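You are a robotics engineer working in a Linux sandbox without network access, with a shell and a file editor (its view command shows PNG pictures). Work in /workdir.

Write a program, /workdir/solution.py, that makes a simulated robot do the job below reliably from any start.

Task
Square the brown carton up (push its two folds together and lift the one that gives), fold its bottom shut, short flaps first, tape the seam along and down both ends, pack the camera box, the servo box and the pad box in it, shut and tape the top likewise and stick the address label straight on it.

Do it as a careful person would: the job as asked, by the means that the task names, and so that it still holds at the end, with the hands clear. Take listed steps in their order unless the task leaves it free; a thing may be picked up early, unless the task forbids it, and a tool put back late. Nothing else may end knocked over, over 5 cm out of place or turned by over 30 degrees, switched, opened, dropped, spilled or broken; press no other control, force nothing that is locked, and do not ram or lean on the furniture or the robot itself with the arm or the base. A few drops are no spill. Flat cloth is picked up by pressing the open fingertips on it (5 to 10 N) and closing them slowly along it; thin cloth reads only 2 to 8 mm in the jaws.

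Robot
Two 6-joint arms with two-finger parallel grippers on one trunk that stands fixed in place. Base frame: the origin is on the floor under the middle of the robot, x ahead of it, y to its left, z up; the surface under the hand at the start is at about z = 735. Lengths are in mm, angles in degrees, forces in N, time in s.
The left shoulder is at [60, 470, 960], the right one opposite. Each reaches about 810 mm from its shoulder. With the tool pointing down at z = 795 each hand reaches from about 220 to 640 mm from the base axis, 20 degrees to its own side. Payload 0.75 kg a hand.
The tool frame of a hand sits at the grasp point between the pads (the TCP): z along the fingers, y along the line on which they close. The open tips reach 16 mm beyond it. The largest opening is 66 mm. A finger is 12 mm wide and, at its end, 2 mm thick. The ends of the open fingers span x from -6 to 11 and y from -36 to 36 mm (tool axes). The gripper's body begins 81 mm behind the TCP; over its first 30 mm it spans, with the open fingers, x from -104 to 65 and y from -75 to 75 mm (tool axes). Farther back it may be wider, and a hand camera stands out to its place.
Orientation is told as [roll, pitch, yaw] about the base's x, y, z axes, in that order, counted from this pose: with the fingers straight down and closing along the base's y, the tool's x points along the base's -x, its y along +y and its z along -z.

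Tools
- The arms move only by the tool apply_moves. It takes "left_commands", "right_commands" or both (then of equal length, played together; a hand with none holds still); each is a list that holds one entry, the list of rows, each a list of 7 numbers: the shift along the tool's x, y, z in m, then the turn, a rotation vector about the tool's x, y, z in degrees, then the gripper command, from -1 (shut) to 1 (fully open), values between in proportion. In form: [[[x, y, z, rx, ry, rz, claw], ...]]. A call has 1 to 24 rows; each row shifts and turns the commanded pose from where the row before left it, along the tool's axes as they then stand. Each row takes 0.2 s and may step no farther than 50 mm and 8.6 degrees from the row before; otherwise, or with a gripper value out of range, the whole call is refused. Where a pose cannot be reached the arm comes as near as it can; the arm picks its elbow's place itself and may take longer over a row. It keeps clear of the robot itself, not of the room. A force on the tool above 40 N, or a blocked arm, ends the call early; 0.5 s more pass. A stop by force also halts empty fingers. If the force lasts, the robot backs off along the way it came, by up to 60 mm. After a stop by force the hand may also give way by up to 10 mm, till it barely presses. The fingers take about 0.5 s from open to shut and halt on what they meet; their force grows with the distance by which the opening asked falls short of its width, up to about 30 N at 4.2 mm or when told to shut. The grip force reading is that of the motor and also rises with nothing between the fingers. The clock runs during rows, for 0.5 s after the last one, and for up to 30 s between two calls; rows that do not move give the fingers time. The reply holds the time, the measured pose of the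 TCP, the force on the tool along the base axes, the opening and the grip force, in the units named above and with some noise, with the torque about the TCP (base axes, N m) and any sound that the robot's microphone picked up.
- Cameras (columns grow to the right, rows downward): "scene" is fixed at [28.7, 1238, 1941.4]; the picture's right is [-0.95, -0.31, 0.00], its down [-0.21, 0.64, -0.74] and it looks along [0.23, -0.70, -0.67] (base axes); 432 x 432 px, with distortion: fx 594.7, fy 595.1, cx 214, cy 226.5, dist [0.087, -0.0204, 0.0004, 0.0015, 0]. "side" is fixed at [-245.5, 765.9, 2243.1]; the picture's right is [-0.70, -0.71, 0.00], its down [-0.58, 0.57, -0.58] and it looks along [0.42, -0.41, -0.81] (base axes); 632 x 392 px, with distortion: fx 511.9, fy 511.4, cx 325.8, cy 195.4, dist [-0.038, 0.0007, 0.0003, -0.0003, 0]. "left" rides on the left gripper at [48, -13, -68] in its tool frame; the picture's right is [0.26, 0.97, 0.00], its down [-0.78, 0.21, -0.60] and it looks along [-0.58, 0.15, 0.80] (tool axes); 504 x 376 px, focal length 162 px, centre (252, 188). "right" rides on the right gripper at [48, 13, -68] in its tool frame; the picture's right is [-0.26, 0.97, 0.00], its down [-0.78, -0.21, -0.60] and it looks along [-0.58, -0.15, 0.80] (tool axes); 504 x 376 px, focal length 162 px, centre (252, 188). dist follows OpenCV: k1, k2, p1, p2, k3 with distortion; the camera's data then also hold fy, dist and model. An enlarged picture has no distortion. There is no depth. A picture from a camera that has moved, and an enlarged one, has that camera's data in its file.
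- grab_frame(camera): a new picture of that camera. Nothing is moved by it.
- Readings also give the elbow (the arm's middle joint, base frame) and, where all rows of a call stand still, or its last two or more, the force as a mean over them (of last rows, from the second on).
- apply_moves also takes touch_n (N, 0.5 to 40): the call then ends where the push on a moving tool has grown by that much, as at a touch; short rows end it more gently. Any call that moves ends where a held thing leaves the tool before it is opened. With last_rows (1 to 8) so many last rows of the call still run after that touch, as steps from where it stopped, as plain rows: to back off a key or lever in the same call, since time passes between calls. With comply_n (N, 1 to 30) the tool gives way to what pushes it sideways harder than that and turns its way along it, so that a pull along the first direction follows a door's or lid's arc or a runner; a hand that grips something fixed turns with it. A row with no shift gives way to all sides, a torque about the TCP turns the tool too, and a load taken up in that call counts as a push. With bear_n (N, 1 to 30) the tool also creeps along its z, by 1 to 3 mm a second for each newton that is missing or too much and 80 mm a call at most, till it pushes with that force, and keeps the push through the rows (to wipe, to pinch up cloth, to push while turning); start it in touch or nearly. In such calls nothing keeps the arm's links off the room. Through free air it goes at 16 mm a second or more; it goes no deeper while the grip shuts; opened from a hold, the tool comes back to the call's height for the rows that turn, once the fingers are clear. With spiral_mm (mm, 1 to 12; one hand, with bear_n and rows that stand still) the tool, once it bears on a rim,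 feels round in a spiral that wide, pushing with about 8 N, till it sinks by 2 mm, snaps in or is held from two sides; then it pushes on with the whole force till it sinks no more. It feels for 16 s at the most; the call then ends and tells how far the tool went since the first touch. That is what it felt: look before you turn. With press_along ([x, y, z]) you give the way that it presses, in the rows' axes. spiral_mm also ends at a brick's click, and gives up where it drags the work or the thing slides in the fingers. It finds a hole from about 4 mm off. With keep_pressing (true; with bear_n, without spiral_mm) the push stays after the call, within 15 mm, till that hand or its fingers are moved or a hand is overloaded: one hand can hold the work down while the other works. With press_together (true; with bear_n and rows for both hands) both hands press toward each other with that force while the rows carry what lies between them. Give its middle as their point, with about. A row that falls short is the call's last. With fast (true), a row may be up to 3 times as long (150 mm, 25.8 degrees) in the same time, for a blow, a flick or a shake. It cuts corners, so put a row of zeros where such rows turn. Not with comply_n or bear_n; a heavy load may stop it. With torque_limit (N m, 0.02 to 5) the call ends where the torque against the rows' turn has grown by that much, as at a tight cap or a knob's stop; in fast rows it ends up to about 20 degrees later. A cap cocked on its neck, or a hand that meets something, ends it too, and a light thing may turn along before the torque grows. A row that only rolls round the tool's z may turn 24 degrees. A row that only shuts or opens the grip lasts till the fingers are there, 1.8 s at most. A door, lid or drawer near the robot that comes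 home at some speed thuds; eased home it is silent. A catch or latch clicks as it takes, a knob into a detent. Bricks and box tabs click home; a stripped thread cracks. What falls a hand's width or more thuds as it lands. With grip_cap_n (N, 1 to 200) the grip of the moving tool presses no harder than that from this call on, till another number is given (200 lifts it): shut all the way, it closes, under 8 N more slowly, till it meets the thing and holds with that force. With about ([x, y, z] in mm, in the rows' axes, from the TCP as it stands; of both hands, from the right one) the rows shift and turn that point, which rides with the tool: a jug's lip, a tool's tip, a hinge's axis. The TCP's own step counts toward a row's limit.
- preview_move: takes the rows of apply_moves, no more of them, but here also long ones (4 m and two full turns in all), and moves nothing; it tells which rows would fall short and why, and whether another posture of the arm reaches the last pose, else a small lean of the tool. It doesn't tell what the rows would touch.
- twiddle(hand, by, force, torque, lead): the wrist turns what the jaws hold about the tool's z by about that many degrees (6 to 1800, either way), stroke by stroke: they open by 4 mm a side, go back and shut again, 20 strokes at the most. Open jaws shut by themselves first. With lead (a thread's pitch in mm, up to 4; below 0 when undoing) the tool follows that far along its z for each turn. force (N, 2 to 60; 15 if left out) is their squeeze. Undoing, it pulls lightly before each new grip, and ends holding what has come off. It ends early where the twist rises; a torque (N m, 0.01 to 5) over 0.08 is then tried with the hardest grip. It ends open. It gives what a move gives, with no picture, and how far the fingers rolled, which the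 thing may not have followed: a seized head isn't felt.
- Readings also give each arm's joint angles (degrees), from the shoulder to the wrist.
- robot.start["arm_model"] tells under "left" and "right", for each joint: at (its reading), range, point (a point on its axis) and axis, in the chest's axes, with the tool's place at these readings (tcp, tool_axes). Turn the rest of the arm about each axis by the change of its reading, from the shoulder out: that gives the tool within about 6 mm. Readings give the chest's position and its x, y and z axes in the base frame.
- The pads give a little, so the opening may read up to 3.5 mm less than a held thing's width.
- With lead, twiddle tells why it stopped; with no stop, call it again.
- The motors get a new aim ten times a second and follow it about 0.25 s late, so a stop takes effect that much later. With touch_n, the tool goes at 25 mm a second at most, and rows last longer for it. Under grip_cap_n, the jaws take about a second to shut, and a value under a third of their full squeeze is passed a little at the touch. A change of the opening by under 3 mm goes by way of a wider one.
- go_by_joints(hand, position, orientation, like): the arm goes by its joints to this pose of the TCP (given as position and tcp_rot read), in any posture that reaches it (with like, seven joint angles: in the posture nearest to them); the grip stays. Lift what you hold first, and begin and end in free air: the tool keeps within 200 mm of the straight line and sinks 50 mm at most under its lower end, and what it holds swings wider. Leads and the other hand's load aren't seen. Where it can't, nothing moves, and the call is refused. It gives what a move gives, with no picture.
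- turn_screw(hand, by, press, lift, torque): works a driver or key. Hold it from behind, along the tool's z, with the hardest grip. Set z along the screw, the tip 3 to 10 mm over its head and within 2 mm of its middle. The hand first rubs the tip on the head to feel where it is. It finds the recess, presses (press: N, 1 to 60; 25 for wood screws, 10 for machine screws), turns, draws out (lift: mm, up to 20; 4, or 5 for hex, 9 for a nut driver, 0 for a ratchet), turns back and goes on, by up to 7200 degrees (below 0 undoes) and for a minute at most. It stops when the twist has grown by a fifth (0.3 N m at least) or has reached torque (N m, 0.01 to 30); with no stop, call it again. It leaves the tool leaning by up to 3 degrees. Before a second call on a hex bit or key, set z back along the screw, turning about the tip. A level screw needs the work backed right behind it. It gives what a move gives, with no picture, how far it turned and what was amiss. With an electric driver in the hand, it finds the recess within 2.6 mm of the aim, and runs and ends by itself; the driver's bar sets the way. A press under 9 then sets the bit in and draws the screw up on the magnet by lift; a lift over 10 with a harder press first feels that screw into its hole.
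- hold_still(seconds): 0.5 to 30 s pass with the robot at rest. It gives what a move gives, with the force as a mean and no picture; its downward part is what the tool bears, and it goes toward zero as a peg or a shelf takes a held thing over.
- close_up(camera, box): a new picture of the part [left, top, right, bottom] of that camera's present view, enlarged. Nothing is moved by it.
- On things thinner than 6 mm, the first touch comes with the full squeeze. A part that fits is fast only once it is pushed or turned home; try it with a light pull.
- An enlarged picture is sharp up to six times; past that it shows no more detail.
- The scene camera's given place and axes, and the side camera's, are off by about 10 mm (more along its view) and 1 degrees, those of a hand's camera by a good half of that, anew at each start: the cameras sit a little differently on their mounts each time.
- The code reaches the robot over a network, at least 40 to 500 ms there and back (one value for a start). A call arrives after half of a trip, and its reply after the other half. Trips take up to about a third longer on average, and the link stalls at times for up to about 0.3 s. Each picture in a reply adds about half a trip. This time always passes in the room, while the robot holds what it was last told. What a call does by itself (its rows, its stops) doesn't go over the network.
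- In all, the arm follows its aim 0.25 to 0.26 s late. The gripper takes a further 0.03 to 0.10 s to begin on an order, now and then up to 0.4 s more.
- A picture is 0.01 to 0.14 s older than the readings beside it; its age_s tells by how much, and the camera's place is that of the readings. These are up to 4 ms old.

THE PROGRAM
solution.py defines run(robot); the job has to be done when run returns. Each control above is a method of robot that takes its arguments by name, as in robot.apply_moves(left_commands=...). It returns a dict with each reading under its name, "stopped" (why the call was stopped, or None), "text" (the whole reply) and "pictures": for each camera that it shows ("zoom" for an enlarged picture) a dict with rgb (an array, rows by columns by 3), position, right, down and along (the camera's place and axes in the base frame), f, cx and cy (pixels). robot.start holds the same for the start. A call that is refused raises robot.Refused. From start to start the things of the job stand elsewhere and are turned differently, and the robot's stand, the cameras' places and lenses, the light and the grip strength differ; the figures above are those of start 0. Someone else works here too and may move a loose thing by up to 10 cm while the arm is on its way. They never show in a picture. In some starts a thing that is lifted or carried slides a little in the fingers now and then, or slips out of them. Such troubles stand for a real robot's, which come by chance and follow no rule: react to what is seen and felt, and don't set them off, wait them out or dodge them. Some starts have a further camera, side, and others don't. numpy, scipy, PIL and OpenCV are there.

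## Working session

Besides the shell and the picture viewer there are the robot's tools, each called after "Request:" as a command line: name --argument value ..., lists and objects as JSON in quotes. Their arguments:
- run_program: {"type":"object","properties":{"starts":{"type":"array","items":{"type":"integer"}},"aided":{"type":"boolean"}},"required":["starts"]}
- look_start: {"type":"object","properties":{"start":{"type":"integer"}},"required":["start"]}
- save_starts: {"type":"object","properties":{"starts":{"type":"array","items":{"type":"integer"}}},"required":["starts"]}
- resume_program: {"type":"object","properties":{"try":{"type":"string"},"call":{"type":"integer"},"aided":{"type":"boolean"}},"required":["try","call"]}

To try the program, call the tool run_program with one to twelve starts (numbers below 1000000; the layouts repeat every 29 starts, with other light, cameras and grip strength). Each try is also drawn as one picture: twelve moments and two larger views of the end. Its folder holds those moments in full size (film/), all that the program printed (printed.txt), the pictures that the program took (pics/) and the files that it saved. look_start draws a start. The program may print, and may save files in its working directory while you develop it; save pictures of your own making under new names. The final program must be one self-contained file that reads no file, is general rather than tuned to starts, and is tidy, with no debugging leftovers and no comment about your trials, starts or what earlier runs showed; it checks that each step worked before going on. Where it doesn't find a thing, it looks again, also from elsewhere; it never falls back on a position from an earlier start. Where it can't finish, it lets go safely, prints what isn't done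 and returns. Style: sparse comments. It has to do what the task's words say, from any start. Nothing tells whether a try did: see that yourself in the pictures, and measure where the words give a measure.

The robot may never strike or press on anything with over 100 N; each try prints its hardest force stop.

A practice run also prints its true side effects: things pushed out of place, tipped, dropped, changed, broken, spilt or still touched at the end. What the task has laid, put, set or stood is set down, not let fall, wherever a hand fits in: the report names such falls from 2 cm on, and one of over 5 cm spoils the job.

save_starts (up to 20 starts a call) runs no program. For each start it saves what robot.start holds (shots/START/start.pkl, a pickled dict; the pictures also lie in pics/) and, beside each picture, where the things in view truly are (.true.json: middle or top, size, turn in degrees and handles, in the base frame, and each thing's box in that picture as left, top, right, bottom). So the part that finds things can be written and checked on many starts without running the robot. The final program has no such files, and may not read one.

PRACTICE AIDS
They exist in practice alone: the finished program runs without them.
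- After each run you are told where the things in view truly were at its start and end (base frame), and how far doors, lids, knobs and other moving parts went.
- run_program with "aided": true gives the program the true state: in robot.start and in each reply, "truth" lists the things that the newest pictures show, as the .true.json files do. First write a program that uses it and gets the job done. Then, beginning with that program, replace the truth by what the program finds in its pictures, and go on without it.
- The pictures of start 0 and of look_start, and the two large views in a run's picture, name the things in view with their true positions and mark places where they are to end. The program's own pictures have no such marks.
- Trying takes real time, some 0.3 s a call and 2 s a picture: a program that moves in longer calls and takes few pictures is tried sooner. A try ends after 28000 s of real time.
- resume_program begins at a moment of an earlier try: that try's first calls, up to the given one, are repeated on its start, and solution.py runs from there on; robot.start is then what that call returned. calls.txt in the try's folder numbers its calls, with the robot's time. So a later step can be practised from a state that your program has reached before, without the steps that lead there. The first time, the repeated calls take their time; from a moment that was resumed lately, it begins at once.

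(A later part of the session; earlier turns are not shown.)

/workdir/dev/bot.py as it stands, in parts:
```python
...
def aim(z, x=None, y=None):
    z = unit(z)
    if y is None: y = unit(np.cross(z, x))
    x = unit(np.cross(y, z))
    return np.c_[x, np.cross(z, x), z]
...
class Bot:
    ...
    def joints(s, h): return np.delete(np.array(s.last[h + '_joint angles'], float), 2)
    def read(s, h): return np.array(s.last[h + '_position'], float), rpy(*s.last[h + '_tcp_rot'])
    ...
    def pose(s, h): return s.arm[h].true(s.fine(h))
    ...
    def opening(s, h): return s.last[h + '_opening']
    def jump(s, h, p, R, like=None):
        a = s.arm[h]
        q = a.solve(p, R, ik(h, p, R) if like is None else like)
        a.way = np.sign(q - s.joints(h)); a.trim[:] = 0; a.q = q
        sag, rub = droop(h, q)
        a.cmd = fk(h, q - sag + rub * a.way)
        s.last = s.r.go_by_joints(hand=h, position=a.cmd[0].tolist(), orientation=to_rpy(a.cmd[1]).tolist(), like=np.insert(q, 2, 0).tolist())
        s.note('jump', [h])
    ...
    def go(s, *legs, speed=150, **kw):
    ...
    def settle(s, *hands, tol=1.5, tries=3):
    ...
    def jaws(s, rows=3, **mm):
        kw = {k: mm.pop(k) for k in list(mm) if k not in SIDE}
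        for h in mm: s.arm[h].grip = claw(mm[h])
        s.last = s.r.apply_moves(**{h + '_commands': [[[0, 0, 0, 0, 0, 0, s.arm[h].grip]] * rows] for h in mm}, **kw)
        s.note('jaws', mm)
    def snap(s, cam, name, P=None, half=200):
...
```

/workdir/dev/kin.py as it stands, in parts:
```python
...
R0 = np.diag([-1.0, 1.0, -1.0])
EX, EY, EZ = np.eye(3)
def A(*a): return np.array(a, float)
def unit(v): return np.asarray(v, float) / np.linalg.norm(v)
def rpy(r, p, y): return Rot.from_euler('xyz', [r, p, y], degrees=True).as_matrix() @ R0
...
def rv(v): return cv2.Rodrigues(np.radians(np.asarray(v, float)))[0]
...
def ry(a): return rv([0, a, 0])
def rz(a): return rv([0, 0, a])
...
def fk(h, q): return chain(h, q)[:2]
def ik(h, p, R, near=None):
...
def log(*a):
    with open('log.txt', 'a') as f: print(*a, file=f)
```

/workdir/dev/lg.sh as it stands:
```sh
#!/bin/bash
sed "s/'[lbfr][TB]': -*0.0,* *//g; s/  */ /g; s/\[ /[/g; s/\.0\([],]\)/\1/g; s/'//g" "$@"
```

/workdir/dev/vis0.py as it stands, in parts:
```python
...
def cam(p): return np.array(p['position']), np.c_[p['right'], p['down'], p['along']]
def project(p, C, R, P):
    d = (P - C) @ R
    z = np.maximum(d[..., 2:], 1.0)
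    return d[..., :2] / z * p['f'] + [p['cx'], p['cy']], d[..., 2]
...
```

View /tmp/m1.png

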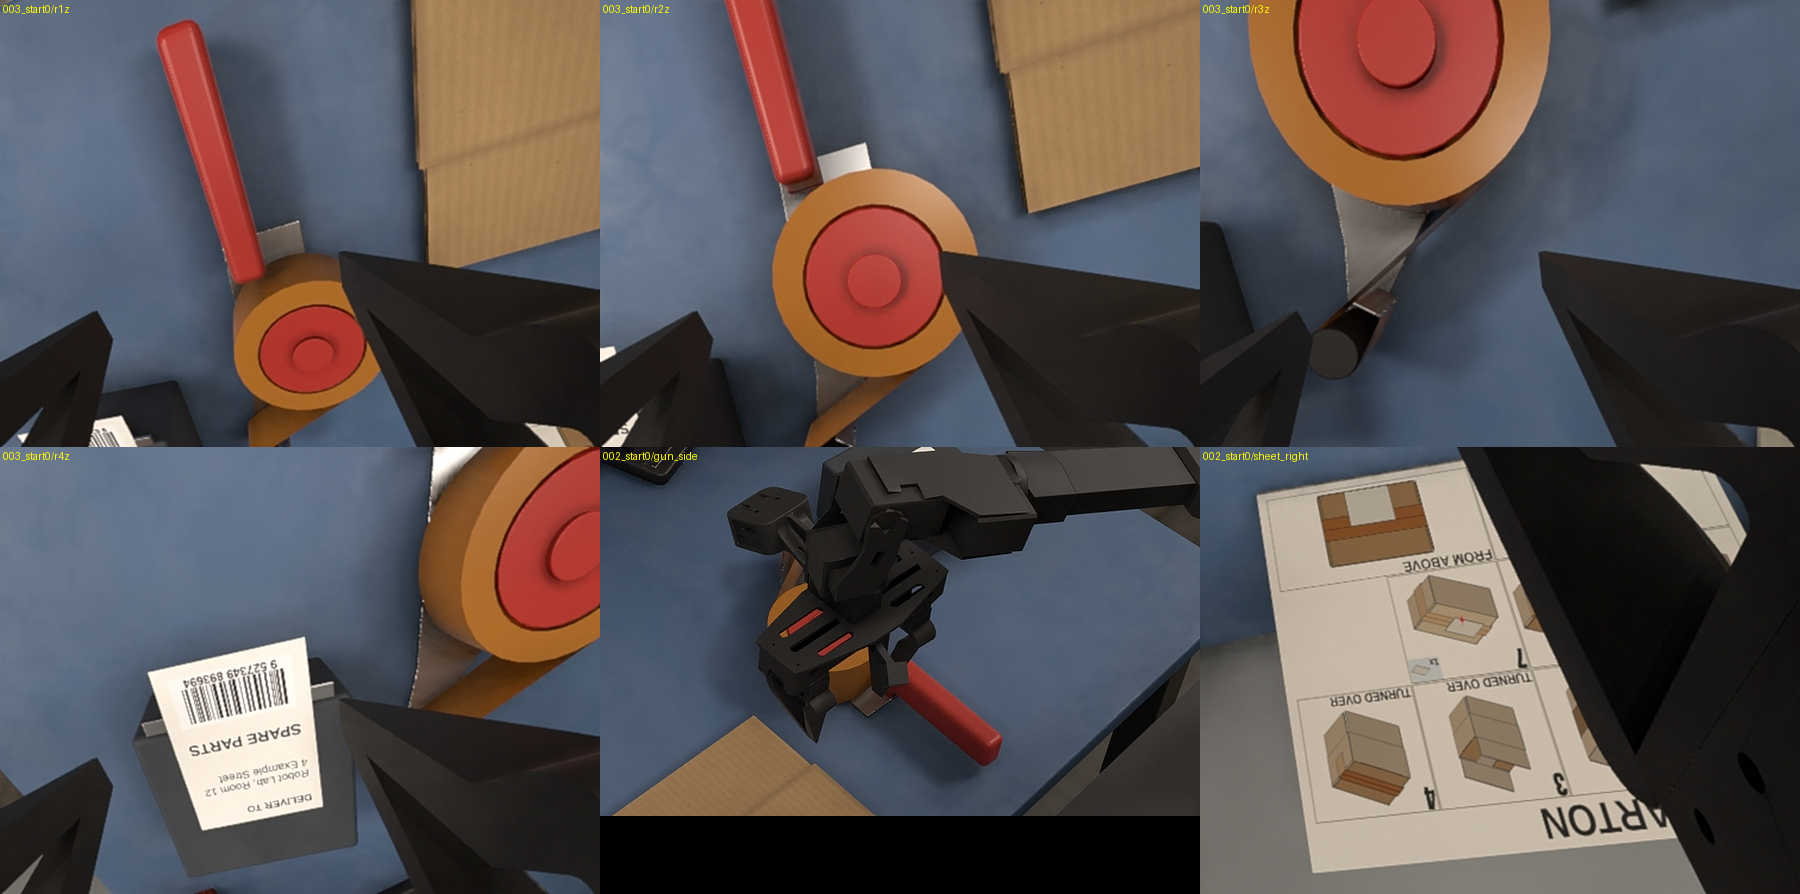

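View /tmp/m.png

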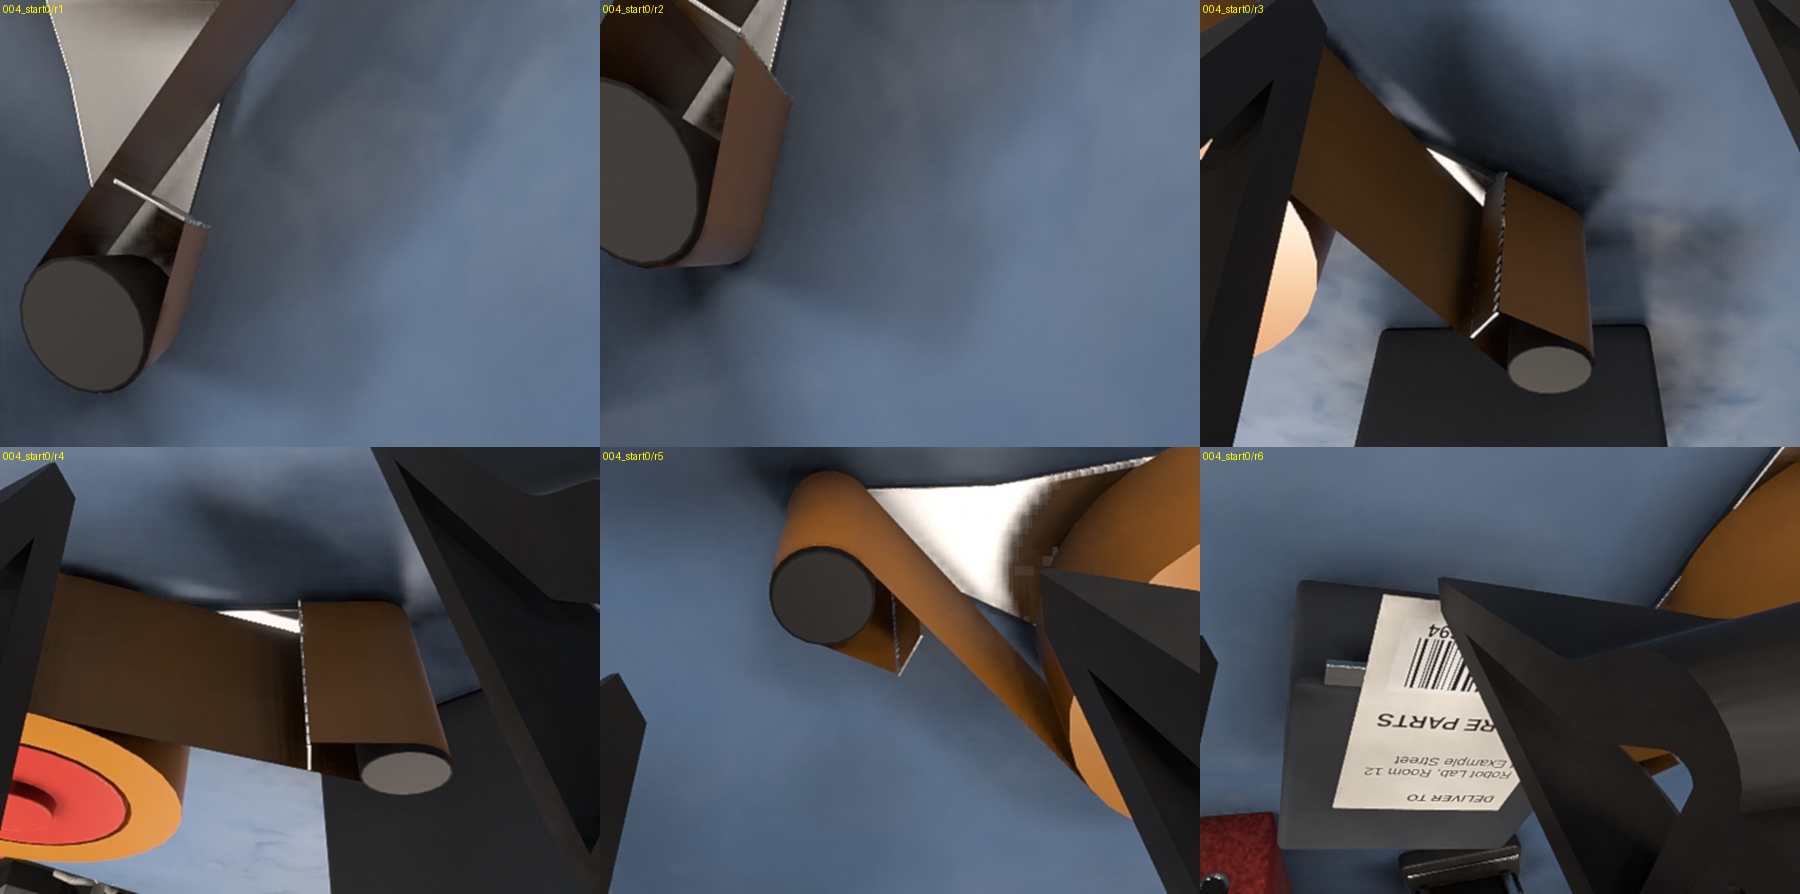

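```bash
cd /workdir; cat dev/an5.py | head -80; ls runs/003_start0/pics runs/004_start0/pics; cat runs/003_start0/pics/002*.json; cat dev/vis0.py
```

```text
exec(open('/workdir/dev/kin.py').read()); exec(open('/workdir/dev/vis0.py').read())
np.set_printoptions(precision=2)
def grav(h,q):
    p,R,ax,pt=chain(h,q)
    F=np.zeros(6)
    for c,n,m in ((pt[2],2,.8),(pt[3],3,.7),(p-100*R[:,2]-20*R[:,0],6,.7)):
        for j in range(n): F[j]+=m*9.81*ax[j]@np.cross(c-pt[j],-EZ)/1000
    return F
def camof(h,d,x,mode):
    q=d['q']; p0,R0_=fk(h,q); C,R=cam(d['p'])
    c=R0_.T@(C-p0); Rm=R0_.T@R
    dq=x[:6]+x[12:18]*d['g']*('g' in mode)+x[18:24]*np.tanh(d['g']/.05)*('b' in mode)+x[24:30]*d['s']*('s' in mode)
    p1,R1=fk(h,q+dq)
    return p1+R1@(c+x[6:9]), R1@rv(x[9:12])@Rm
for st in (0,4,5):
    rec=pickle.load(open(f'../runs/007_start{st}/rec.pkl','rb'))
    T={}
    for e in rec[::3]:
        for h in SIDE:
            for t in e[h]['truth']: T[t['name']]=t
    c=T['brown carton']; 
    d=np.array(T['brown carton back wall']['pivot'])-T['brown carton left wall']['pivot']; yaw=np.degrees(np.arctan2(d[1],d[0]))
    Rc=rz(yaw)@np.c_[EX,EZ,-EY]
    solids=[A(*c['centre'][:2],736.8)+S@Rc.T for S in carton_panels().values()]
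    for h in SIDE:
        D=[]
        for k in range(3,60,3):
            e=rec[k]; q=np.delete(e['r'][h+'_joint angles'],2)
            D.append(dict(q=q,p=e[h]['pictures'][h],g=grav(h,q),s=np.sign(q-np.delete(rec[k-1]['r'][h+'_joint angles'],2))))
        sig=np.r_[[3]*6,[5]*3,[.7]*3,[.5]*6,[1]*12]
        def fit(x,mode,fs):
            def f(x):
                r=[x/sig]
                for d in D:
                    if len(d['P']): r.append(((project(d['p'],*camof(h,d,x,mode),d['P'])[0]-d['tgt'])*d['n']).sum(1))
                return np.concatenate(r)
            s=least_squares(f,x,loss='cauchy',f_scale=fs,x_scale=sig,max_nfev=12)
            return s.x,np.median(np.abs(s.fun[30:]))*1.48,len(s.fun)
        x=np.zeros(30)
        for reach in (20,12,6,3):
            for d in D:
                P,uv,n=silhouette(d['p'],*camof(h,d,x,'g'),solids,12)
                if len(P): off,ok=find_edges(d['p'],uv,n,reach); d['P'],d['tgt'],d['n']=P[ok],(uv+off[:,None]*n)[ok],n[ok]
                else: d['P']=P
            x,r,N=fit(x,'g',reach/5)
        for mode in ('','g','gb','gbs'):
            y,r,N=fit(x,mode,.6)
            print(st,h,mode,'%.2f'%r,N,'off',y[:6],'mount',y[6:12],'g',y[12:18] if 'g' in mode else '',y[18:24] if 'b' in mode else '',y[24:] if 's' in mode else '')
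runs/003_start0/pics:
000_left.json
000_left.png
000_right.json
000_right.png
000_scene.json
000_scene.png
000_side.json
000_side.png
002_right.json
002_right.png
003_zoom.json
003_zoom.png
006_right.json
006_right.png
007_zoom.json
007_zoom.png
009_right.json
009_right.png
010_zoom.json
010_zoom.png
013_right.json
013_right.png
014_zoom.json
014_zoom.png
016_zoom.json
016_zoom.png
017_zoom.json
017_zoom.png
018_zoom.json
018_zoom.png
019_zoom.json
019_zoom.png

runs/004_start0/pics:
000_left.json
000_left.png
000_right.json
000_right.png
000_scene.json
000_scene.png
000_side.json
000_side.png
004_right.json
004_right.png
005_zoom.json
005_zoom.png
007_right.json
007_right.png
008_zoom.json
008_zoom.png
012_right.json
012_right.png
013_zoom.json
013_zoom.png
018_right.json
018_right.png
019_zoom.json
019_zoom.png
024_right.json
024_right.png
025_zoom.json
025_zoom.png
030_right.json
030_right.png
031_zoom.json
031_zoom.png
{"position": [311.1, -276.7, 993.1], "right": [0.2555, 0.9668, -0.005], "down": [0.7866, -0.2048, 0.5824], "along": [0.562, -0.1528, -0.8129], "f": 161.6, "cx": 252.0, "cy": 188.0, "age_s": 0.045}import itertools
from scipy.optimize import least_squares
from scipy import ndimage
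CORN = np.array(list(itertools.product([-.5, .5], repeat=3)))
EDGES = [(i, j) for i in range(8) for j in range(i) if bin(i ^ j).count('1') == 1]
def slab(o, u, v, w): return o + (CORN + .5) @ np.array([u, v, w])
def carton_panels(shear=2.0, flaps=None):
    # frame: x along the long wall (left to right), y from the front wall to the back wall, z from bottom to top; origin = middle of the front wall
    t = 3.5
    d = A(np.cos(np.radians(shear)), np.sin(np.radians(shear)), 0)
    fl = A(-110, 0, 0); fr = A(110, 0, 0)
    gap = A(0, 3.5 * abs(d[0]), 0)
    bl = fl + 150 * d + gap; br = fr + 150 * d + gap
    walls = dict(front=(fl, fr), right=(fr, fr + 150 * d), back=(br, bl), left=(bl, fl + gap))
    out = {}
    for n, (a, b) in walls.items():
        u = b - a; L = np.linalg.norm(u); e = u / L; inw = np.cross(EZ, e)
        H = 50.5 if L > 200 else 46.7
        out[n] = slab(a - H * EZ - inw * t / 2, u, inw * t, 2 * H * EZ)
        for end, s in (('bottom', -1), ('top', 1)):
            ang = np.radians((flaps or {}).get((n, end), 0))
            f = s * EZ * np.cos(ang) + inw * np.sin(ang); nn = np.cross(e, f)
            m = 1.5 if L > 200 else 4
            out[n, end] = slab(a + m * e + s * H * EZ - nn * t / 2, u - 2 * m * e, nn * t, f * 76)
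    return out
def cam(p): return np.array(p['position']), np.c_[p['right'], p['down'], p['along']]
def project(p, C, R, P):
    d = (P - C) @ R
    z = np.maximum(d[..., 2:], 1.0)
    return d[..., :2] / z * p['f'] + [p['cx'], p['cy']], d[..., 2]
def brown(rgb):
    f = rgb.astype('f4') + 4
    s = f.sum(2)
    return (f[..., 0] - f[..., 2]) / s, s / 3
def silhouette(p, C, R, solids, step=6):
    H, W = p['rgb'].shape[:2]
    m = np.zeros((H * 2, W * 2), np.uint8)
    P, T = [], []
    for S in solids:
        uv, z = project(p, C, R, S)
        if z.min() < 10: continue
        cv2.fillConvexPoly(m, cv2.convexHull(np.clip((uv + .25) * 32, -1e6, 1e6).astype('i4')), 1, shift=4)
        for i, j in EDGES:
            L = np.linalg.norm(S[j] - S[i])
            if L > 20:
                t = (np.arange(int(L / step)) + .5) / int(L / step)
                P.append(S[i] + t[:, None] * (S[j] - S[i])); T.append(np.tile((S[j] - S[i]) / L, (len(t), 1)))
    if not P: return np.zeros((0, 3)), np.zeros((0, 2)), np.zeros((0, 2))
    P, T = np.vstack(P), np.vstack(T)
    uv, _ = project(p, C, R, P); t = project(p, C, R, P + T)[0] - uv
    n = np.c_[t[:, 1], -t[:, 0]] / np.maximum(np.linalg.norm(t, axis=1), 1e-9)[:, None]
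    def at(q): return ndimage.map_coordinates(m, (q[:, ::-1].T + .25) * 2, order=0, cval=1) > 0
    a, b = at(uv + .8 * n) | at(uv + 3 * n), at(uv - .8 * n) | at(uv - 3 * n)
    n[a] *= -1
    k = a != b
    return P[k], uv[k], n[k]
def find_edges(p, uv, n, reach):
    if 'b' not in p: p['b'], p['v'] = brown(p['rgb']); p['rb'] = p['rgb'][..., 0].astype('f4') - p['rgb'][..., 2]
    s = np.arange(-reach - 3, reach + 3.01, .5)
    q = uv[:, None] + s[None, :, None] * n[:, None]
    get = lambda im: ndimage.map_coordinates(im, [q[..., 1], q[..., 0]], order=1, cval=np.nan)
    b, v, rb = get(p['b']), get(p['v']), get(p['rb'])
    inner, outer = b[:, :-12], b[:, 12:]
    g = (rb[:, 4:-8] - rb[:, 8:-4])
    ok = (inner > .1) & (inner < .33) & (outer < -.03) & (v[:, 12:] > 35)
    g = np.where(ok, g, 0)
    k = (g * (1 - .3 * np.abs(s[6:-6]) / reach)).argmax(1); i = np.arange(len(k))
    good = g[i, k] > 15
    mid = (rb[i, k] + rb[i, k + 12]) / 2
    w = np.stack([rb[i, k + j] for j in range(13)], 1)
    frac = np.clip((w - w[:, -1:]) / np.maximum(w[:, :1] - w[:, -1:], 1), 0, 1)
    off = s[k] + (frac.sum(1) - .5) * .5
    return off, good & np.isfinite(off)
```

```bash
cd /workdir/dev; python an5.py 2>&1 | grep -E "^0 right" ; cat > gun1.py <<'EOF'
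exec(open('/workdir/dev/kin.py').read()); exec(open('/workdir/dev/vis0.py').read())
import json,sys
MP=A(48,13,-68); MR=np.c_[unit([-.26,.97,0]),unit([-.78,-.21,-.6]),unit([-.58,-.15,.8])]
s=pickle.load(open('/workdir/shots/0/start.pkl','rb'))
Rt=rpy(*s['right_tcp_rot']); C,R=cam(s['pictures']['right']); MP=Rt.T@(C-s['right_position']); MR=Rt.T@R
print(MP,MR)
off=A(-.58,0,.33,2.47,-1.09,4.35)
mount=A(*map(float,sys.argv[1:7]))
def load(f):
    p=json.load(open(f+'.json')); p['rgb']=np.array(Image.open(f+'.png').convert('RGB'))
    C,R=cam(p); Rt=R@np.linalg.inv(MR); U,_,V=np.linalg.svd(Rt); Rt=U@V; pt=C-Rt@MP
    q=ik('right',pt,Rt); p1,R1=fk('right',q+off)
    return p,p1+R1@(MP+mount[:3]),R1@rv(mount[3:])@MR
def ortho(f,z,s=.35):
    p,C,R=load(f)
    U,V=np.meshgrid(np.arange(-170,170,s),np.arange(80,-80,-s))
    P=A(433,-275,z)+np.stack([U,V,U*0],-1)@rz(-5).T
    uv,_=project(p,C,R,P)
    im=cv2.remap(p['rgb'],uv[...,0].astype('f4'),uv[...,1].astype('f4'),cv2.INTER_CUBIC)
    for u in range(-160,170,20):
        x=int((u+170)/s); cv2.putText(im,str(u),(x-10,12),0,.35,(255,255,0))
        for v in range(-60,80,20): cv2.circle(im,(x,int((80-v)/s)),1,(255,255,0),-1)
    for v in range(-60,80,20): cv2.putText(im,str(v),(0,int((80-v)/s)),0,.35,(255,255,0))
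    return im
d='/workdir/runs/003_start0/pics/'
ims=[ortho(d+'003_zoom',775),ortho(d+'007_zoom',790),ortho(d+'010_zoom',790),ortho(d+'010_zoom',737)]
cv2.imwrite('/tmp/m.png',np.vstack([np.hstack(ims[:2]),np.hstack(ims[2:])])[...,::-1])
EOF
```

```text
0 right  0.37 1018 off [-0.58 -0.01  0.33  2.47 -1.09  4.35] mount [ 5.29  6.58 -7.56 -0.75 -0.37 -0.05] g   
0 right g 0.33 1018 off [-0.62 -0.67  0.45  2.48 -1.26  4.29] mount [ 4.11  6.35 -6.3  -0.92 -0.27  0.05] g [-0.    0.07  0.05  0.1  -0.06 -0.08]  
0 right gb 0.31 1018 off [-0.64 -0.81  0.68  2.53 -1.34  4.29] mount [ 3.42  5.98 -6.32 -0.95 -0.28  0.06] g [ 0.    0.08  0.02  0.01 -0.75 -0.01] [ 0.   -0.08  0.07  0.1   0.21  0.04] 
0 right gbs 0.29 1018 off [-0.66 -0.6   0.59  2.53 -1.31  4.21] mount [ 3.75  6.22 -6.89 -0.92 -0.29  0.07] g [ 0.    0.06  0.03  0.05 -0.66 -0.01] [-0.   -0.06  0.06  0.07  0.17 -0.05] [-0.   -0.   -0.02  0.03 -0.01  0.04]
```

```bash
cd /workdir/dev; python gun1.py 5.29 6.58 -7.56 -0.75 -0.37 -0.05
```

```text
[ 47.   12.4 -67.5] [[-0.3 -0.8 -0.6]
 [ 1.  -0.2 -0.2]
 [ 0.  -0.6  0.8]]
```

View /tmp/m.png

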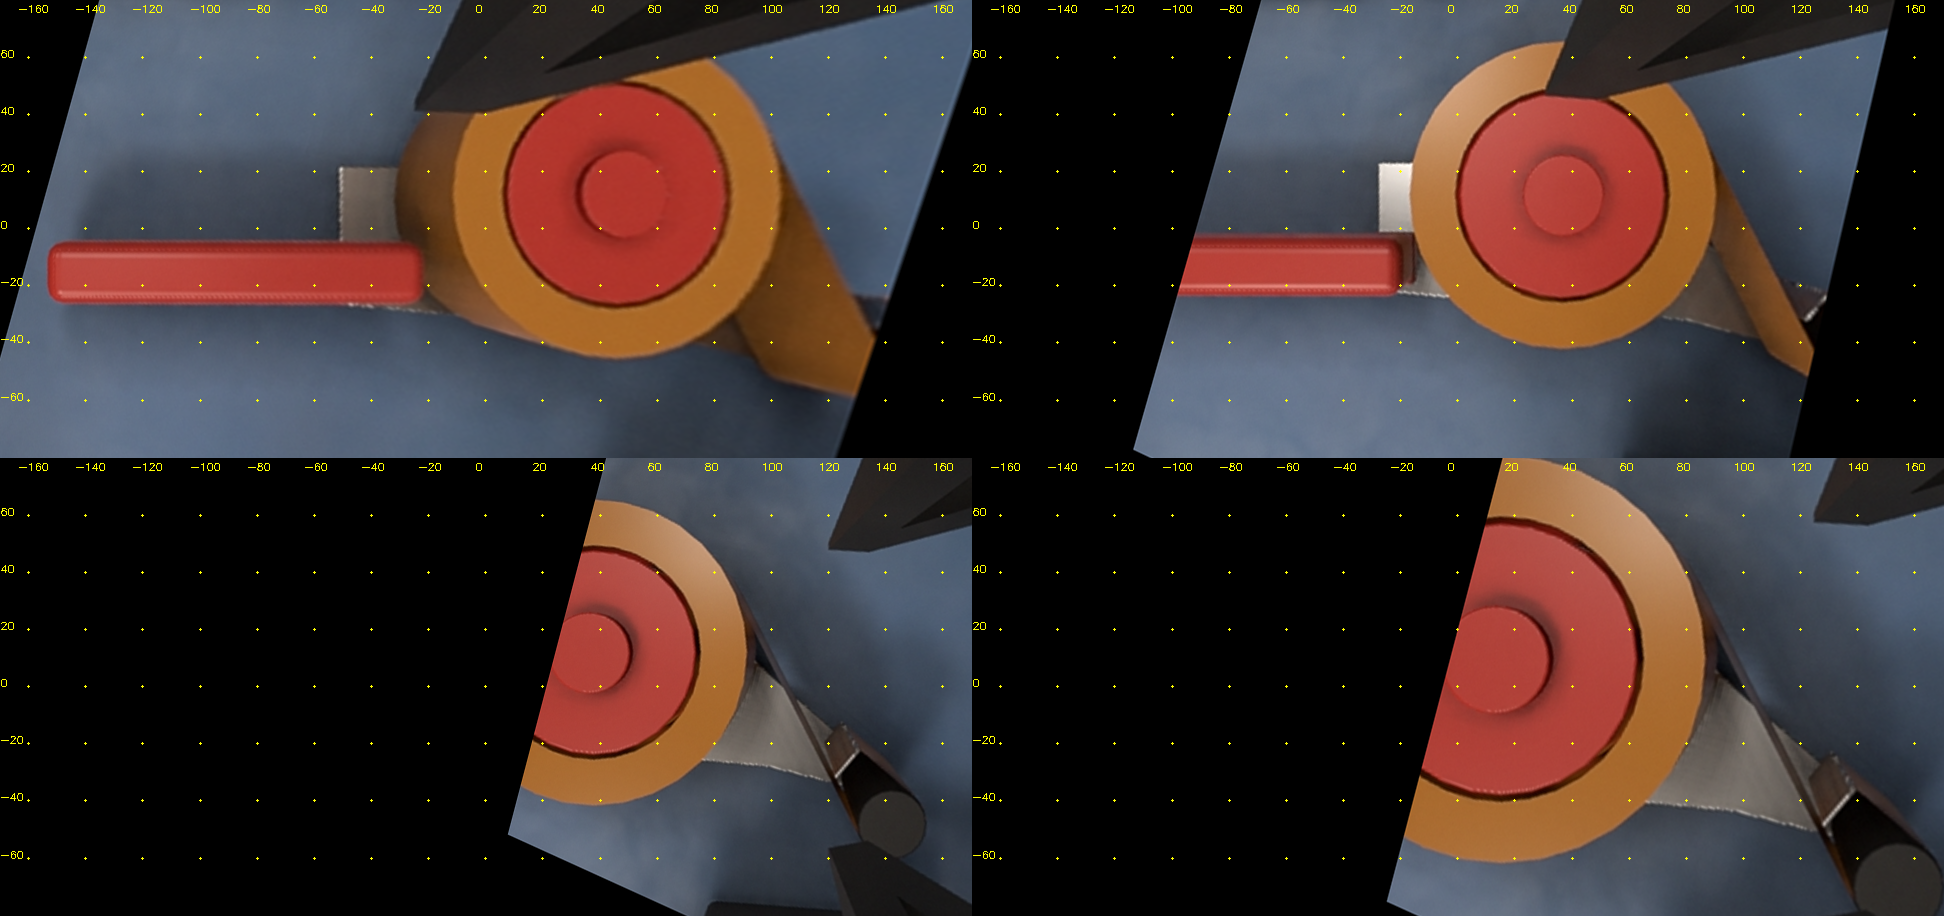

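```bash
cd /workdir; cat > dev/e3.py <<'EOF'
L, Rr = 'left', 'right'
sin = lambda a: np.sin(np.radians(a)); cos = lambda a: np.cos(np.radians(a))
def run(robot):
    b = Bot(robot)
    b.arm[L].off = A(.88,.56+.5,-.39,-3.02,.74,-.27); b.arm[Rr].off = A(-.58,0,.33,2.47,-1.09,4.35)
    G=A(433,-275,764); Rg=rz(-5); gx=-65
    grip=G+Rg@A(gx,-15.5,0); RR=Rg@R0
    b.jump(Rr,grip+120*EZ,RR); b.go({Rr:(grip+40*EZ,RR,50)}); b.settle(Rr); b.go({Rr:(grip-3*EZ,RR,50)},speed=60); b.settle(Rr)
    b.jaws(right=0,rows=4)
    b.snap(Rr,'s0')
    b.go({Rr:(grip+100*EZ,RR)},speed=80)
    b.snap(Rr,'s1'); b.snap('side','s1b',grip+A(60,0,80),200)
    n=rz(75)@EX; d=np.cross(EZ,n); RO=A(-(142-gx),-33.5,-3)
    def gun(P,lean):
        R=aim(n,x=EZ*cos(lean)+d*sin(lean)); return (P-R@RO,R)
    P=A(450,-70,747+12)
    p,R=gun(P+80*EZ,0)
    b.go({Rr:(A(400,-250,1050),RR)},{Rr:(p,R)},speed=120)
    log(b.joints(Rr)); b.settle(Rr)
    b.snap(Rr,'s2'); b.snap('side','s2b',P+120*EZ,250)
    RL=aim(A(0,-.3,-1),x=-EX)
    b.jump(L,A(365,100,830),RL); b.go({L:(A(365,100,752),RL,30)},speed=60)
    b.go({Rr:gun(P+10*EZ,0)},speed=60); b.settle(Rr)
    for z in (4,0,-4):
        b.go({Rr:gun(P+z*EZ,0)},speed=20); log(b.last['text'][-300:])
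    b.snap(Rr,'s3',P,100); b.snap('side','s3b',P,150)
    for k in (1,2):
        b.go({Rr:gun(P+k*60*d-4*EZ,0)},speed=40); log(b.last['text'][-300:])
        b.snap(Rr,'s4%d'%k,P+k*60*d,100); b.snap('side','s4%db'%k,P+60*d,150)
    Q=P+120*d
    for k,(z,lean) in enumerate(((25,0),(40,-15),(55,-30))):
        b.go({Rr:gun(Q+z*EZ+10*d,lean)},speed=30); log(b.last['text'][-300:])
        b.snap(Rr,'s5%d'%k,Q+z*EZ,100); b.snap('side','s5%db'%k,Q,150)
    log(b.T)
EOF
cat dev/kin.py dev/bot.py dev/e3.py > solution.py
```

```text
(no output)
```

Request:
run_program --starts '[0]' --aided true

```text
start 0: the program ran to its end; ended at 52 s after 47 calls; force stops 0; side effects: carton left is still touched; pk gun is still touched; picture: runs/020_start0/film.png
truly, at the start (base frame, mm): brown carton middle [361.0, 96.0, 737.0], turned -94.0 degrees; camera box middle [613.0, 236.0, 752.0], turned 89.0 degrees; brown carton inside top [317.0, 99.0, 813.0], turned -94.0 degrees; servo box middle [523.0, 282.0, 755.0], turned -104.0 degrees; pad box middle [439.0, 391.0, 751.0], turned 6.0 degrees; address label middle [498.0, -450.0, 810.0], turned -100.0 degrees; ball of twine middle [435.0, 520.0, 770.0], turned -90.0 degrees; brown carton back bottom flap middle [261.0, -47.0, 746.0], turned to 0.0 degrees (shut 90.0, open 0.0); brown carton back wall middle [350.0, -54.0, 746.0], turned to 178.0 degrees (shut 90.0, open 0.0); brown carton left wall middle [364.0, 131.0, 743.0], turned to 2.0 degrees (shut 90.0, open 0.0); brown carton left top flap middle [449.0, 124.0, 743.0], turned to 0.0 degrees (shut 90.0, open 0.0); brown carton back top flap middle [438.0, -61.0, 746.0], turned to 0.0 degrees (shut 90.0, open 0.0); brown carton front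 bottom flap middle [273.0, 103.0, 737.0], turned to 0.0 degrees (shut 90.0, open 0.0); brown carton left bottom flap middle [279.0, 137.0, 743.0], turned to 0.0 degrees (shut 90.0, open 0.0); brown carton front top flap middle [450.0, 89.0, 737.0], turned to 0.0 degrees (shut 90.0, open 0.0); red tape gun middle [433.0, -275.0, 764.0], turned -5.0 degrees
truly, at the end (base frame, mm): brown carton middle [364.0, 90.0, 737.0], turned -95.0 degrees; camera box middle [613.0, 236.0, 752.0], turned 89.0 degrees; brown carton inside top [319.0, 94.0, 813.0], turned -95.0 degrees; servo box middle [523.0, 282.0, 755.0], turned -104.0 degrees; pad box middle [439.0, 391.0, 751.0], turned 6.0 degrees; address label middle [498.0, -450.0, 810.0], turned -100.0 degrees; brown carton left wall middle [367.0, 125.0, 743.0], turned to 2.0 degrees (shut 90.0, open 0.0); brown carton front top flap middle [452.0, 83.0, 737.0], turned to 0.0 degrees (shut 90.0, open 0.0); brown carton left top flap middle [451.0, 119.0, 743.0], turned to 0.0 degrees (shut 90.0, open 0.0); brown carton front bottom flap middle [275.0, 98.0, 737.0], turned to 0.0 degrees (shut 90.0, open 0.0); brown carton left bottom flap middle [282.0, 132.0, 743.0], turned to 0.0 degrees (shut 90.0, open 0.0); red tape gun middle [458.0, -32.0, 896.0], turned 100.0 degrees; brown carton back wall middle [352.0, -59.0, 746.0], turned to 178.0 degrees (shut 90.0, open 0.0); brown carton back top flap middle [440.0, -66.0, 746.0], turned to 0.0 degrees (shut 90.0, open 0.0); brown carton back bottom flap middle [263.0, -52.0, 746.0], turned to 0.0 degrees (shut 90.0, open 0.0); leaflet middle [789.0, 70.0, 868.0], turned -97.0 degrees
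truly, parts that move: brown carton back bottom flap turns from 90 (shut) to 0 (open) degrees: 0 at the start, 0 to 0 on the way, 0 at the end; brown carton back wall turns from 90 (shut) to 0 (open) degrees: 178 at the start, 178 to 178 on the way, 178 at the end; brown carton left wall turns from 90 (shut) to 0 (open) degrees: 2 at the start, 2 to 2 on the way, 2 at the end; brown carton left top flap turns from 90 (shut) to 0 (open) degrees: 0 at the start, 0 to 0 on the way, 0 at the end; brown carton back top flap turns from 90 (shut) to 0 (open) degrees: 0 at the start, 0 to 0 on the way, 0 at the end; brown carton front bottom flap turns from 90 (shut) to 0 (open) degrees: 0 at the start, 0 to 0 on the way, 0 at the end; brown carton left bottom flap turns from 90 (shut) to 0 (open) degrees: 0 at the start, 0 to 0 on the way, 0 at the end; brown carton front top flap turns from 90 (shut) to 0 (open) degrees: 0 at the start, 0 to 0 on the way, 0 at the end
```

```bash
cd /workdir; d=$(ls -d runs/* | tail -1); bash dev/lg.sh $d/log.txt | grep -E "^[0-9]|^\[|sound|heard" | cut -c1-200; python dev/mont.py 5 380 $d/s[0-9]*.png
```

```text
2 jump r [366.9 -284.8 884. ] err [1. 0.2 0.6] [-0.2 -0.2 0.2] F [4.4 2.7 0. ] op 66.1 
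4 move r [366.9 -284.8 804. ] err [1.2 -0.5 -0. ] [-0.1 -0.1 0.2] F [1.8 1.1 2.2] op 50.0 
5 move r [366.9 -284.8 761. ] err [1.4 -0.8 -0.3] [-0.3 -0. 0.4] F [0.5 0.7 2.7] op 50.0 
6 settle r [366.9 -284.8 761. ] err [-0.8 -0.4 -2.2] [0.1 0.2 -0. ] F [3.6 3. -1.1] op 50.0 
7 settle r [366.9 -284.8 761. ] err [-1.9 -1. -2.5] [0. 0.4 -0.1] F [0.1 -0.7 -2.8] op 50.0 
8 settle r [366.9 -284.8 761. ] err [-1.3 -1.8 -2.2] [-0.4 0.1 -0.1] F [0.1 -0.3 -3.3] op 50.0 
9 jaws r [366.9 -284.8 761. ] err [-1.4 -1.8 -1.4] [-0.5 0.3 -0.1] F [-0.6 -0.9 -0.7] op 21.9 
12 move r [366.9 -284.8 864. ] err [-3.7 -1. -2.4] [-0.6 0.5 -0.1] F [0.2 -0.6 -7.1] op 21.7 
19 move r [469.3 -104.8 1046.7] err [-0.9 0.8 -7.7] [-1.1 0.5 0.6] F [1.1 -0.6 -1.8] op 21.2 
20 move r [483.1 -75.8 1046. ] err [-0.7 2.1 -7.7] [-1.2 0.4 0.5] F [1.4 -0.4 -3.4] op 21.2 
[29.2 23.8 99.9 114.1 55.8 43.5]
21 settle r [483.1 -75.8 1046. ] err [1.6 0.2 -7. ] [-0.3 0.8 -0.3] F [3.8 2.5 -4.2] op 21.2 
22 settle r [483.1 -75.8 1046. ] err [0.9 -0.5 -6.8] [-0.2 0.5 -0.1] F [3.6 2.9 -5.1] op 21.2 
23 settle r [483.1 -75.8 1046. ] err [0.3 -0.4 -7. ] [-0.3 1.1 0.1] F [0.4 0. -7.6] op 21.2 
25 jump l [365. 100. 830.] err [-0.6 0.4 -1. ] [0.2 0.2 0. ] F [0.8 -0.5 1.6] op 65.9 
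27 move l [365. 100. 752.] err [-0.7 -1.4 8. ] [-0.1 -0.2 -0.1] F [-6.1 8.1 17.8] op 30.2 
29 move r [483.1 -75.8 976. ] err [-0.3 -0.7 -0.5] [-0.1 0. 0.2] F [0.1 0.9 -2. ] op 21.2 
30 move r [483.1 -75.8 970. ] err [-0.9 -1.2 -0.9] [-0.1 -0. 0.1] F [1.6 1. -2.2] op 21.2 
32 move r [483.1 -75.8 966. ] err [-1. -1.5 -1.1] [-0.2 -0. 0.2] F [0.9 0.5 -2.5] op 21.2 
33 move r [483.1 -75.8 962. ] err [-1.2 -1.4 -2.1] [-0.2 0.1 0.3] F [0.4 1. -1.6] op 21.2 
36 move r [425.2 -60.2 962. ] err [-1.1 -0.5 -5.4] [-0.2 0.7 0.1] F [4.4 1.6 -7.7] op 21.2 
40 move r [367.2 -44.7 962. ] err [11.5 -9.5 -2.6] [-0.3 -0.8 -2.2] F [9.5 1.4 -6.8] op 22.3 
43 move r [357.6 -42.1 991. ] err [11.4 -8.2 -12.6] [-1.7 -0.2 -2.2] F [9.8 2.5 -11. ] op 23.5 
47 move r [408.2 -55.7 990.3] err [3.1 -3.8 -6.4] [-1.2 -1.5 -0.6] F [-1. -2.5 -3.5] op 23.1 
1
51 move r [453.2 -67.8 976.5] err [3. -3.5 -5.6] [-1. -1.1 -0.5] F [-1.1 -2.3 -3.6] op 24.1 
1
```

View /tmp/m.png

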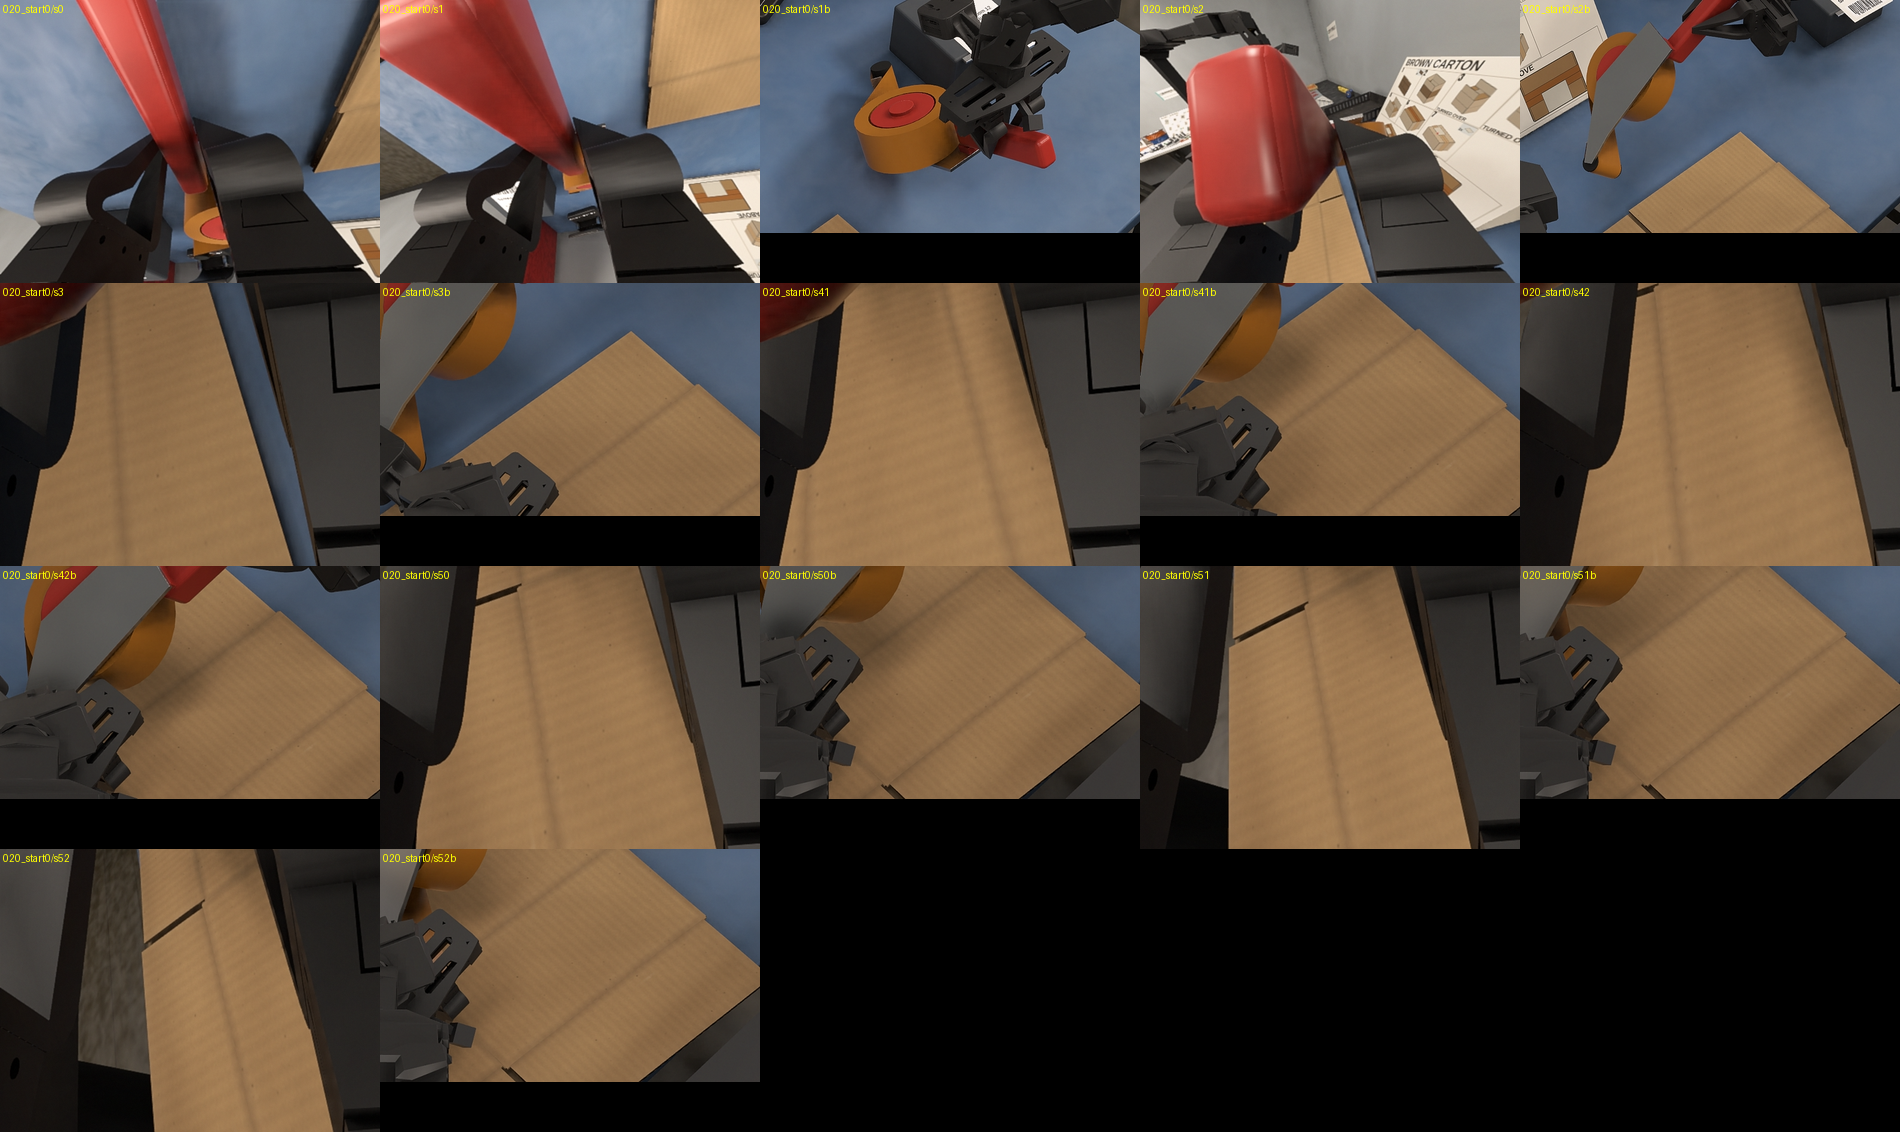

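```bash
cd /workdir; cat > dev/e3.py <<'EOF'
L, Rr = 'left', 'right'
sin = lambda a: np.sin(np.radians(a)); cos = lambda a: np.cos(np.radians(a))
def run(robot):
    b = Bot(robot); b.note=lambda *a:None
    b.arm[L].off = A(.88,.56+.5,-.39,-3.02,.74,-.27); b.arm[Rr].off = A(-.58,0,.33,2.47,-1.09,4.35)
    G=A(433,-275,764); Rg=rz(-5)
    for k,(gx,gz,tilt) in enumerate(((-42,-7,0),(-42,0,0),(-40,8,0),(-33,-5,20),(-33,0,40),(-45,0,60))):
        grip=G+Rg@A(gx,-15.5,gz); RR=Rg@ry(-tilt)@R0; z=RR[:,2]
        if k==0: b.jump(Rr,grip+120*EZ,RR)
        b.go({Rr:(grip+70*EZ,RR,45)},{Rr:(grip,RR,45)},speed=100)
        b.jaws(right=0,rows=4)
        log(k,gx,gz,tilt,b.opening(Rr),b.last['right_gripper_force'],b.pose(Rr)[0]-grip)
        b.go({Rr:(grip+70*EZ,RR)},speed=60)
        b.snap('side','s%d'%k,grip+A(60,0,40),170); log(b.T['red tape gun'],b.opening(Rr),b.last['right_gripper_force'])
        b.go({Rr:(grip,RR)},speed=60)
        b.jaws(right=45,rows=3)
        b.go({Rr:(grip+70*EZ,RR)},speed=100)
        b.snap('side','r%d'%k,grip+A(60,0,40),170); t=b.T['red tape gun']; G=A(*t['centre']); Rg=rz(t['yaw'])
EOF
cat dev/kin.py dev/bot.py dev/e3.py > solution.py
```

```text
(no output)
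```

Request:
run_program --starts '[0]' --aided true

```text
start 0: the program ran to its end; ended at 72 s after 49 calls; force stops 0; side effects: none; picture: runs/021_start0/film.png
truly, at the start (base frame, mm): brown carton middle [361.0, 96.0, 737.0], turned -94.0 degrees; camera box middle [613.0, 236.0, 752.0], turned 89.0 degrees; brown carton inside top [317.0, 99.0, 813.0], turned -94.0 degrees; servo box middle [523.0, 282.0, 755.0], turned -104.0 degrees; pad box middle [439.0, 391.0, 751.0], turned 6.0 degrees; address label middle [498.0, -450.0, 810.0], turned -100.0 degrees; ball of twine middle [435.0, 520.0, 770.0], turned -90.0 degrees; brown carton back bottom flap middle [261.0, -47.0, 746.0], turned to 0.0 degrees (shut 90.0, open 0.0); brown carton back wall middle [350.0, -54.0, 746.0], turned to 178.0 degrees (shut 90.0, open 0.0); brown carton left wall middle [364.0, 131.0, 743.0], turned to 2.0 degrees (shut 90.0, open 0.0); brown carton left top flap middle [449.0, 124.0, 743.0], turned to 0.0 degrees (shut 90.0, open 0.0); brown carton back top flap middle [438.0, -61.0, 746.0], turned to 0.0 degrees (shut 90.0, open 0.0); brown carton front bottom flap middle [273.0, 103.0, 737.0], turned to 0.0 degrees (shut 90.0, open 0.0); brown carton left bottom flap middle [279.0, 137.0, 743.0], turned to 0.0 degrees (shut 90.0, open 0.0); brown carton front top flap middle [450.0, 89.0, 737.0], turned to 0.0 degrees (shut 90.0, open 0.0); red tape gun middle [433.0, -275.0, 764.0], turned -5.0 degrees
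truly, at the end (base frame, mm): brown carton middle [361.0, 96.0, 737.0], turned -94.0 degrees; camera box middle [613.0, 236.0, 752.0], turned 89.0 degrees; brown carton inside top [317.0, 99.0, 813.0], turned -94.0 degrees; servo box middle [523.0, 282.0, 755.0], turned -104.0 degrees; pad box middle [439.0, 391.0, 751.0], turned 6.0 degrees; address label middle [498.0, -450.0, 810.0], turned -100.0 degrees; red tape gun middle [432.0, -278.0, 764.0], turned 0.0 degrees; brown carton right top flap middle [432.0, -95.0, 739.0], turned to -0.0 degrees (shut 90.0, open 0.0); label feeder middle [531.0, -456.0, 772.0], turned -100.0 degrees; brown carton back top flap middle [438.0, -61.0, 746.0], turned to 0.0 degrees (shut 90.0, open 0.0); brown carton back wall middle [350.0, -54.0, 746.0], turned to 178.0 degrees (shut 90.0, open 0.0); brown carton back bottom flap middle [261.0, -47.0, 746.0], turned to 0.0 degrees (shut 90.0, open 0.0); ball of twine middle [435.0, 520.0, 770.0], turned -90.0 degrees; brown carton left wall middle [364.0, 131.0, 743.0], turned to 2.0 degrees (shut 90.0, open 0.0); brown carton left top flap middle [449.0, 124.0, 743.0], turned to 0.0 degrees (shut 90.0, open 0.0); brown carton left bottom flap middle [279.0, 137.0, 743.0], turned to 0.0 degrees (shut 90.0, open 0.0)
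truly, parts that move: brown carton back bottom flap turns from 90 (shut) to 0 (open) degrees: 0 at the start, 0 to 0 on the way, 0 at the end; brown carton back wall turns from 90 (shut) to 0 (open) degrees: 178 at the start, 178 to 178 on the way, 178 at the end; brown carton left wall turns from 90 (shut) to 0 (open) degrees: 2 at the start, 2 to 2 on the way, 2 at the end; brown carton left top flap turns from 90 (shut) to 0 (open) degrees: 0 at the start, 0 to 0 on the way, 0 at the end; brown carton back top flap turns from 90 (shut) to 0 (open) degrees: 0 at the start, 0 to 0 on the way, 0 at the end; brown carton front bottom flap turns from 90 (shut) to 0 (open) degrees: 0 at the start, 0 to 0 on the way, 0 at the end; brown carton left bottom flap turns from 90 (shut) to 0 (open) degrees: 0 at the start, 0 to 0 on the way, 0 at the end; brown carton front top flap turns from 90 (shut) to 0 (open) degrees: 0 at the start, 0 to 0 on the way, 0 at the end
```

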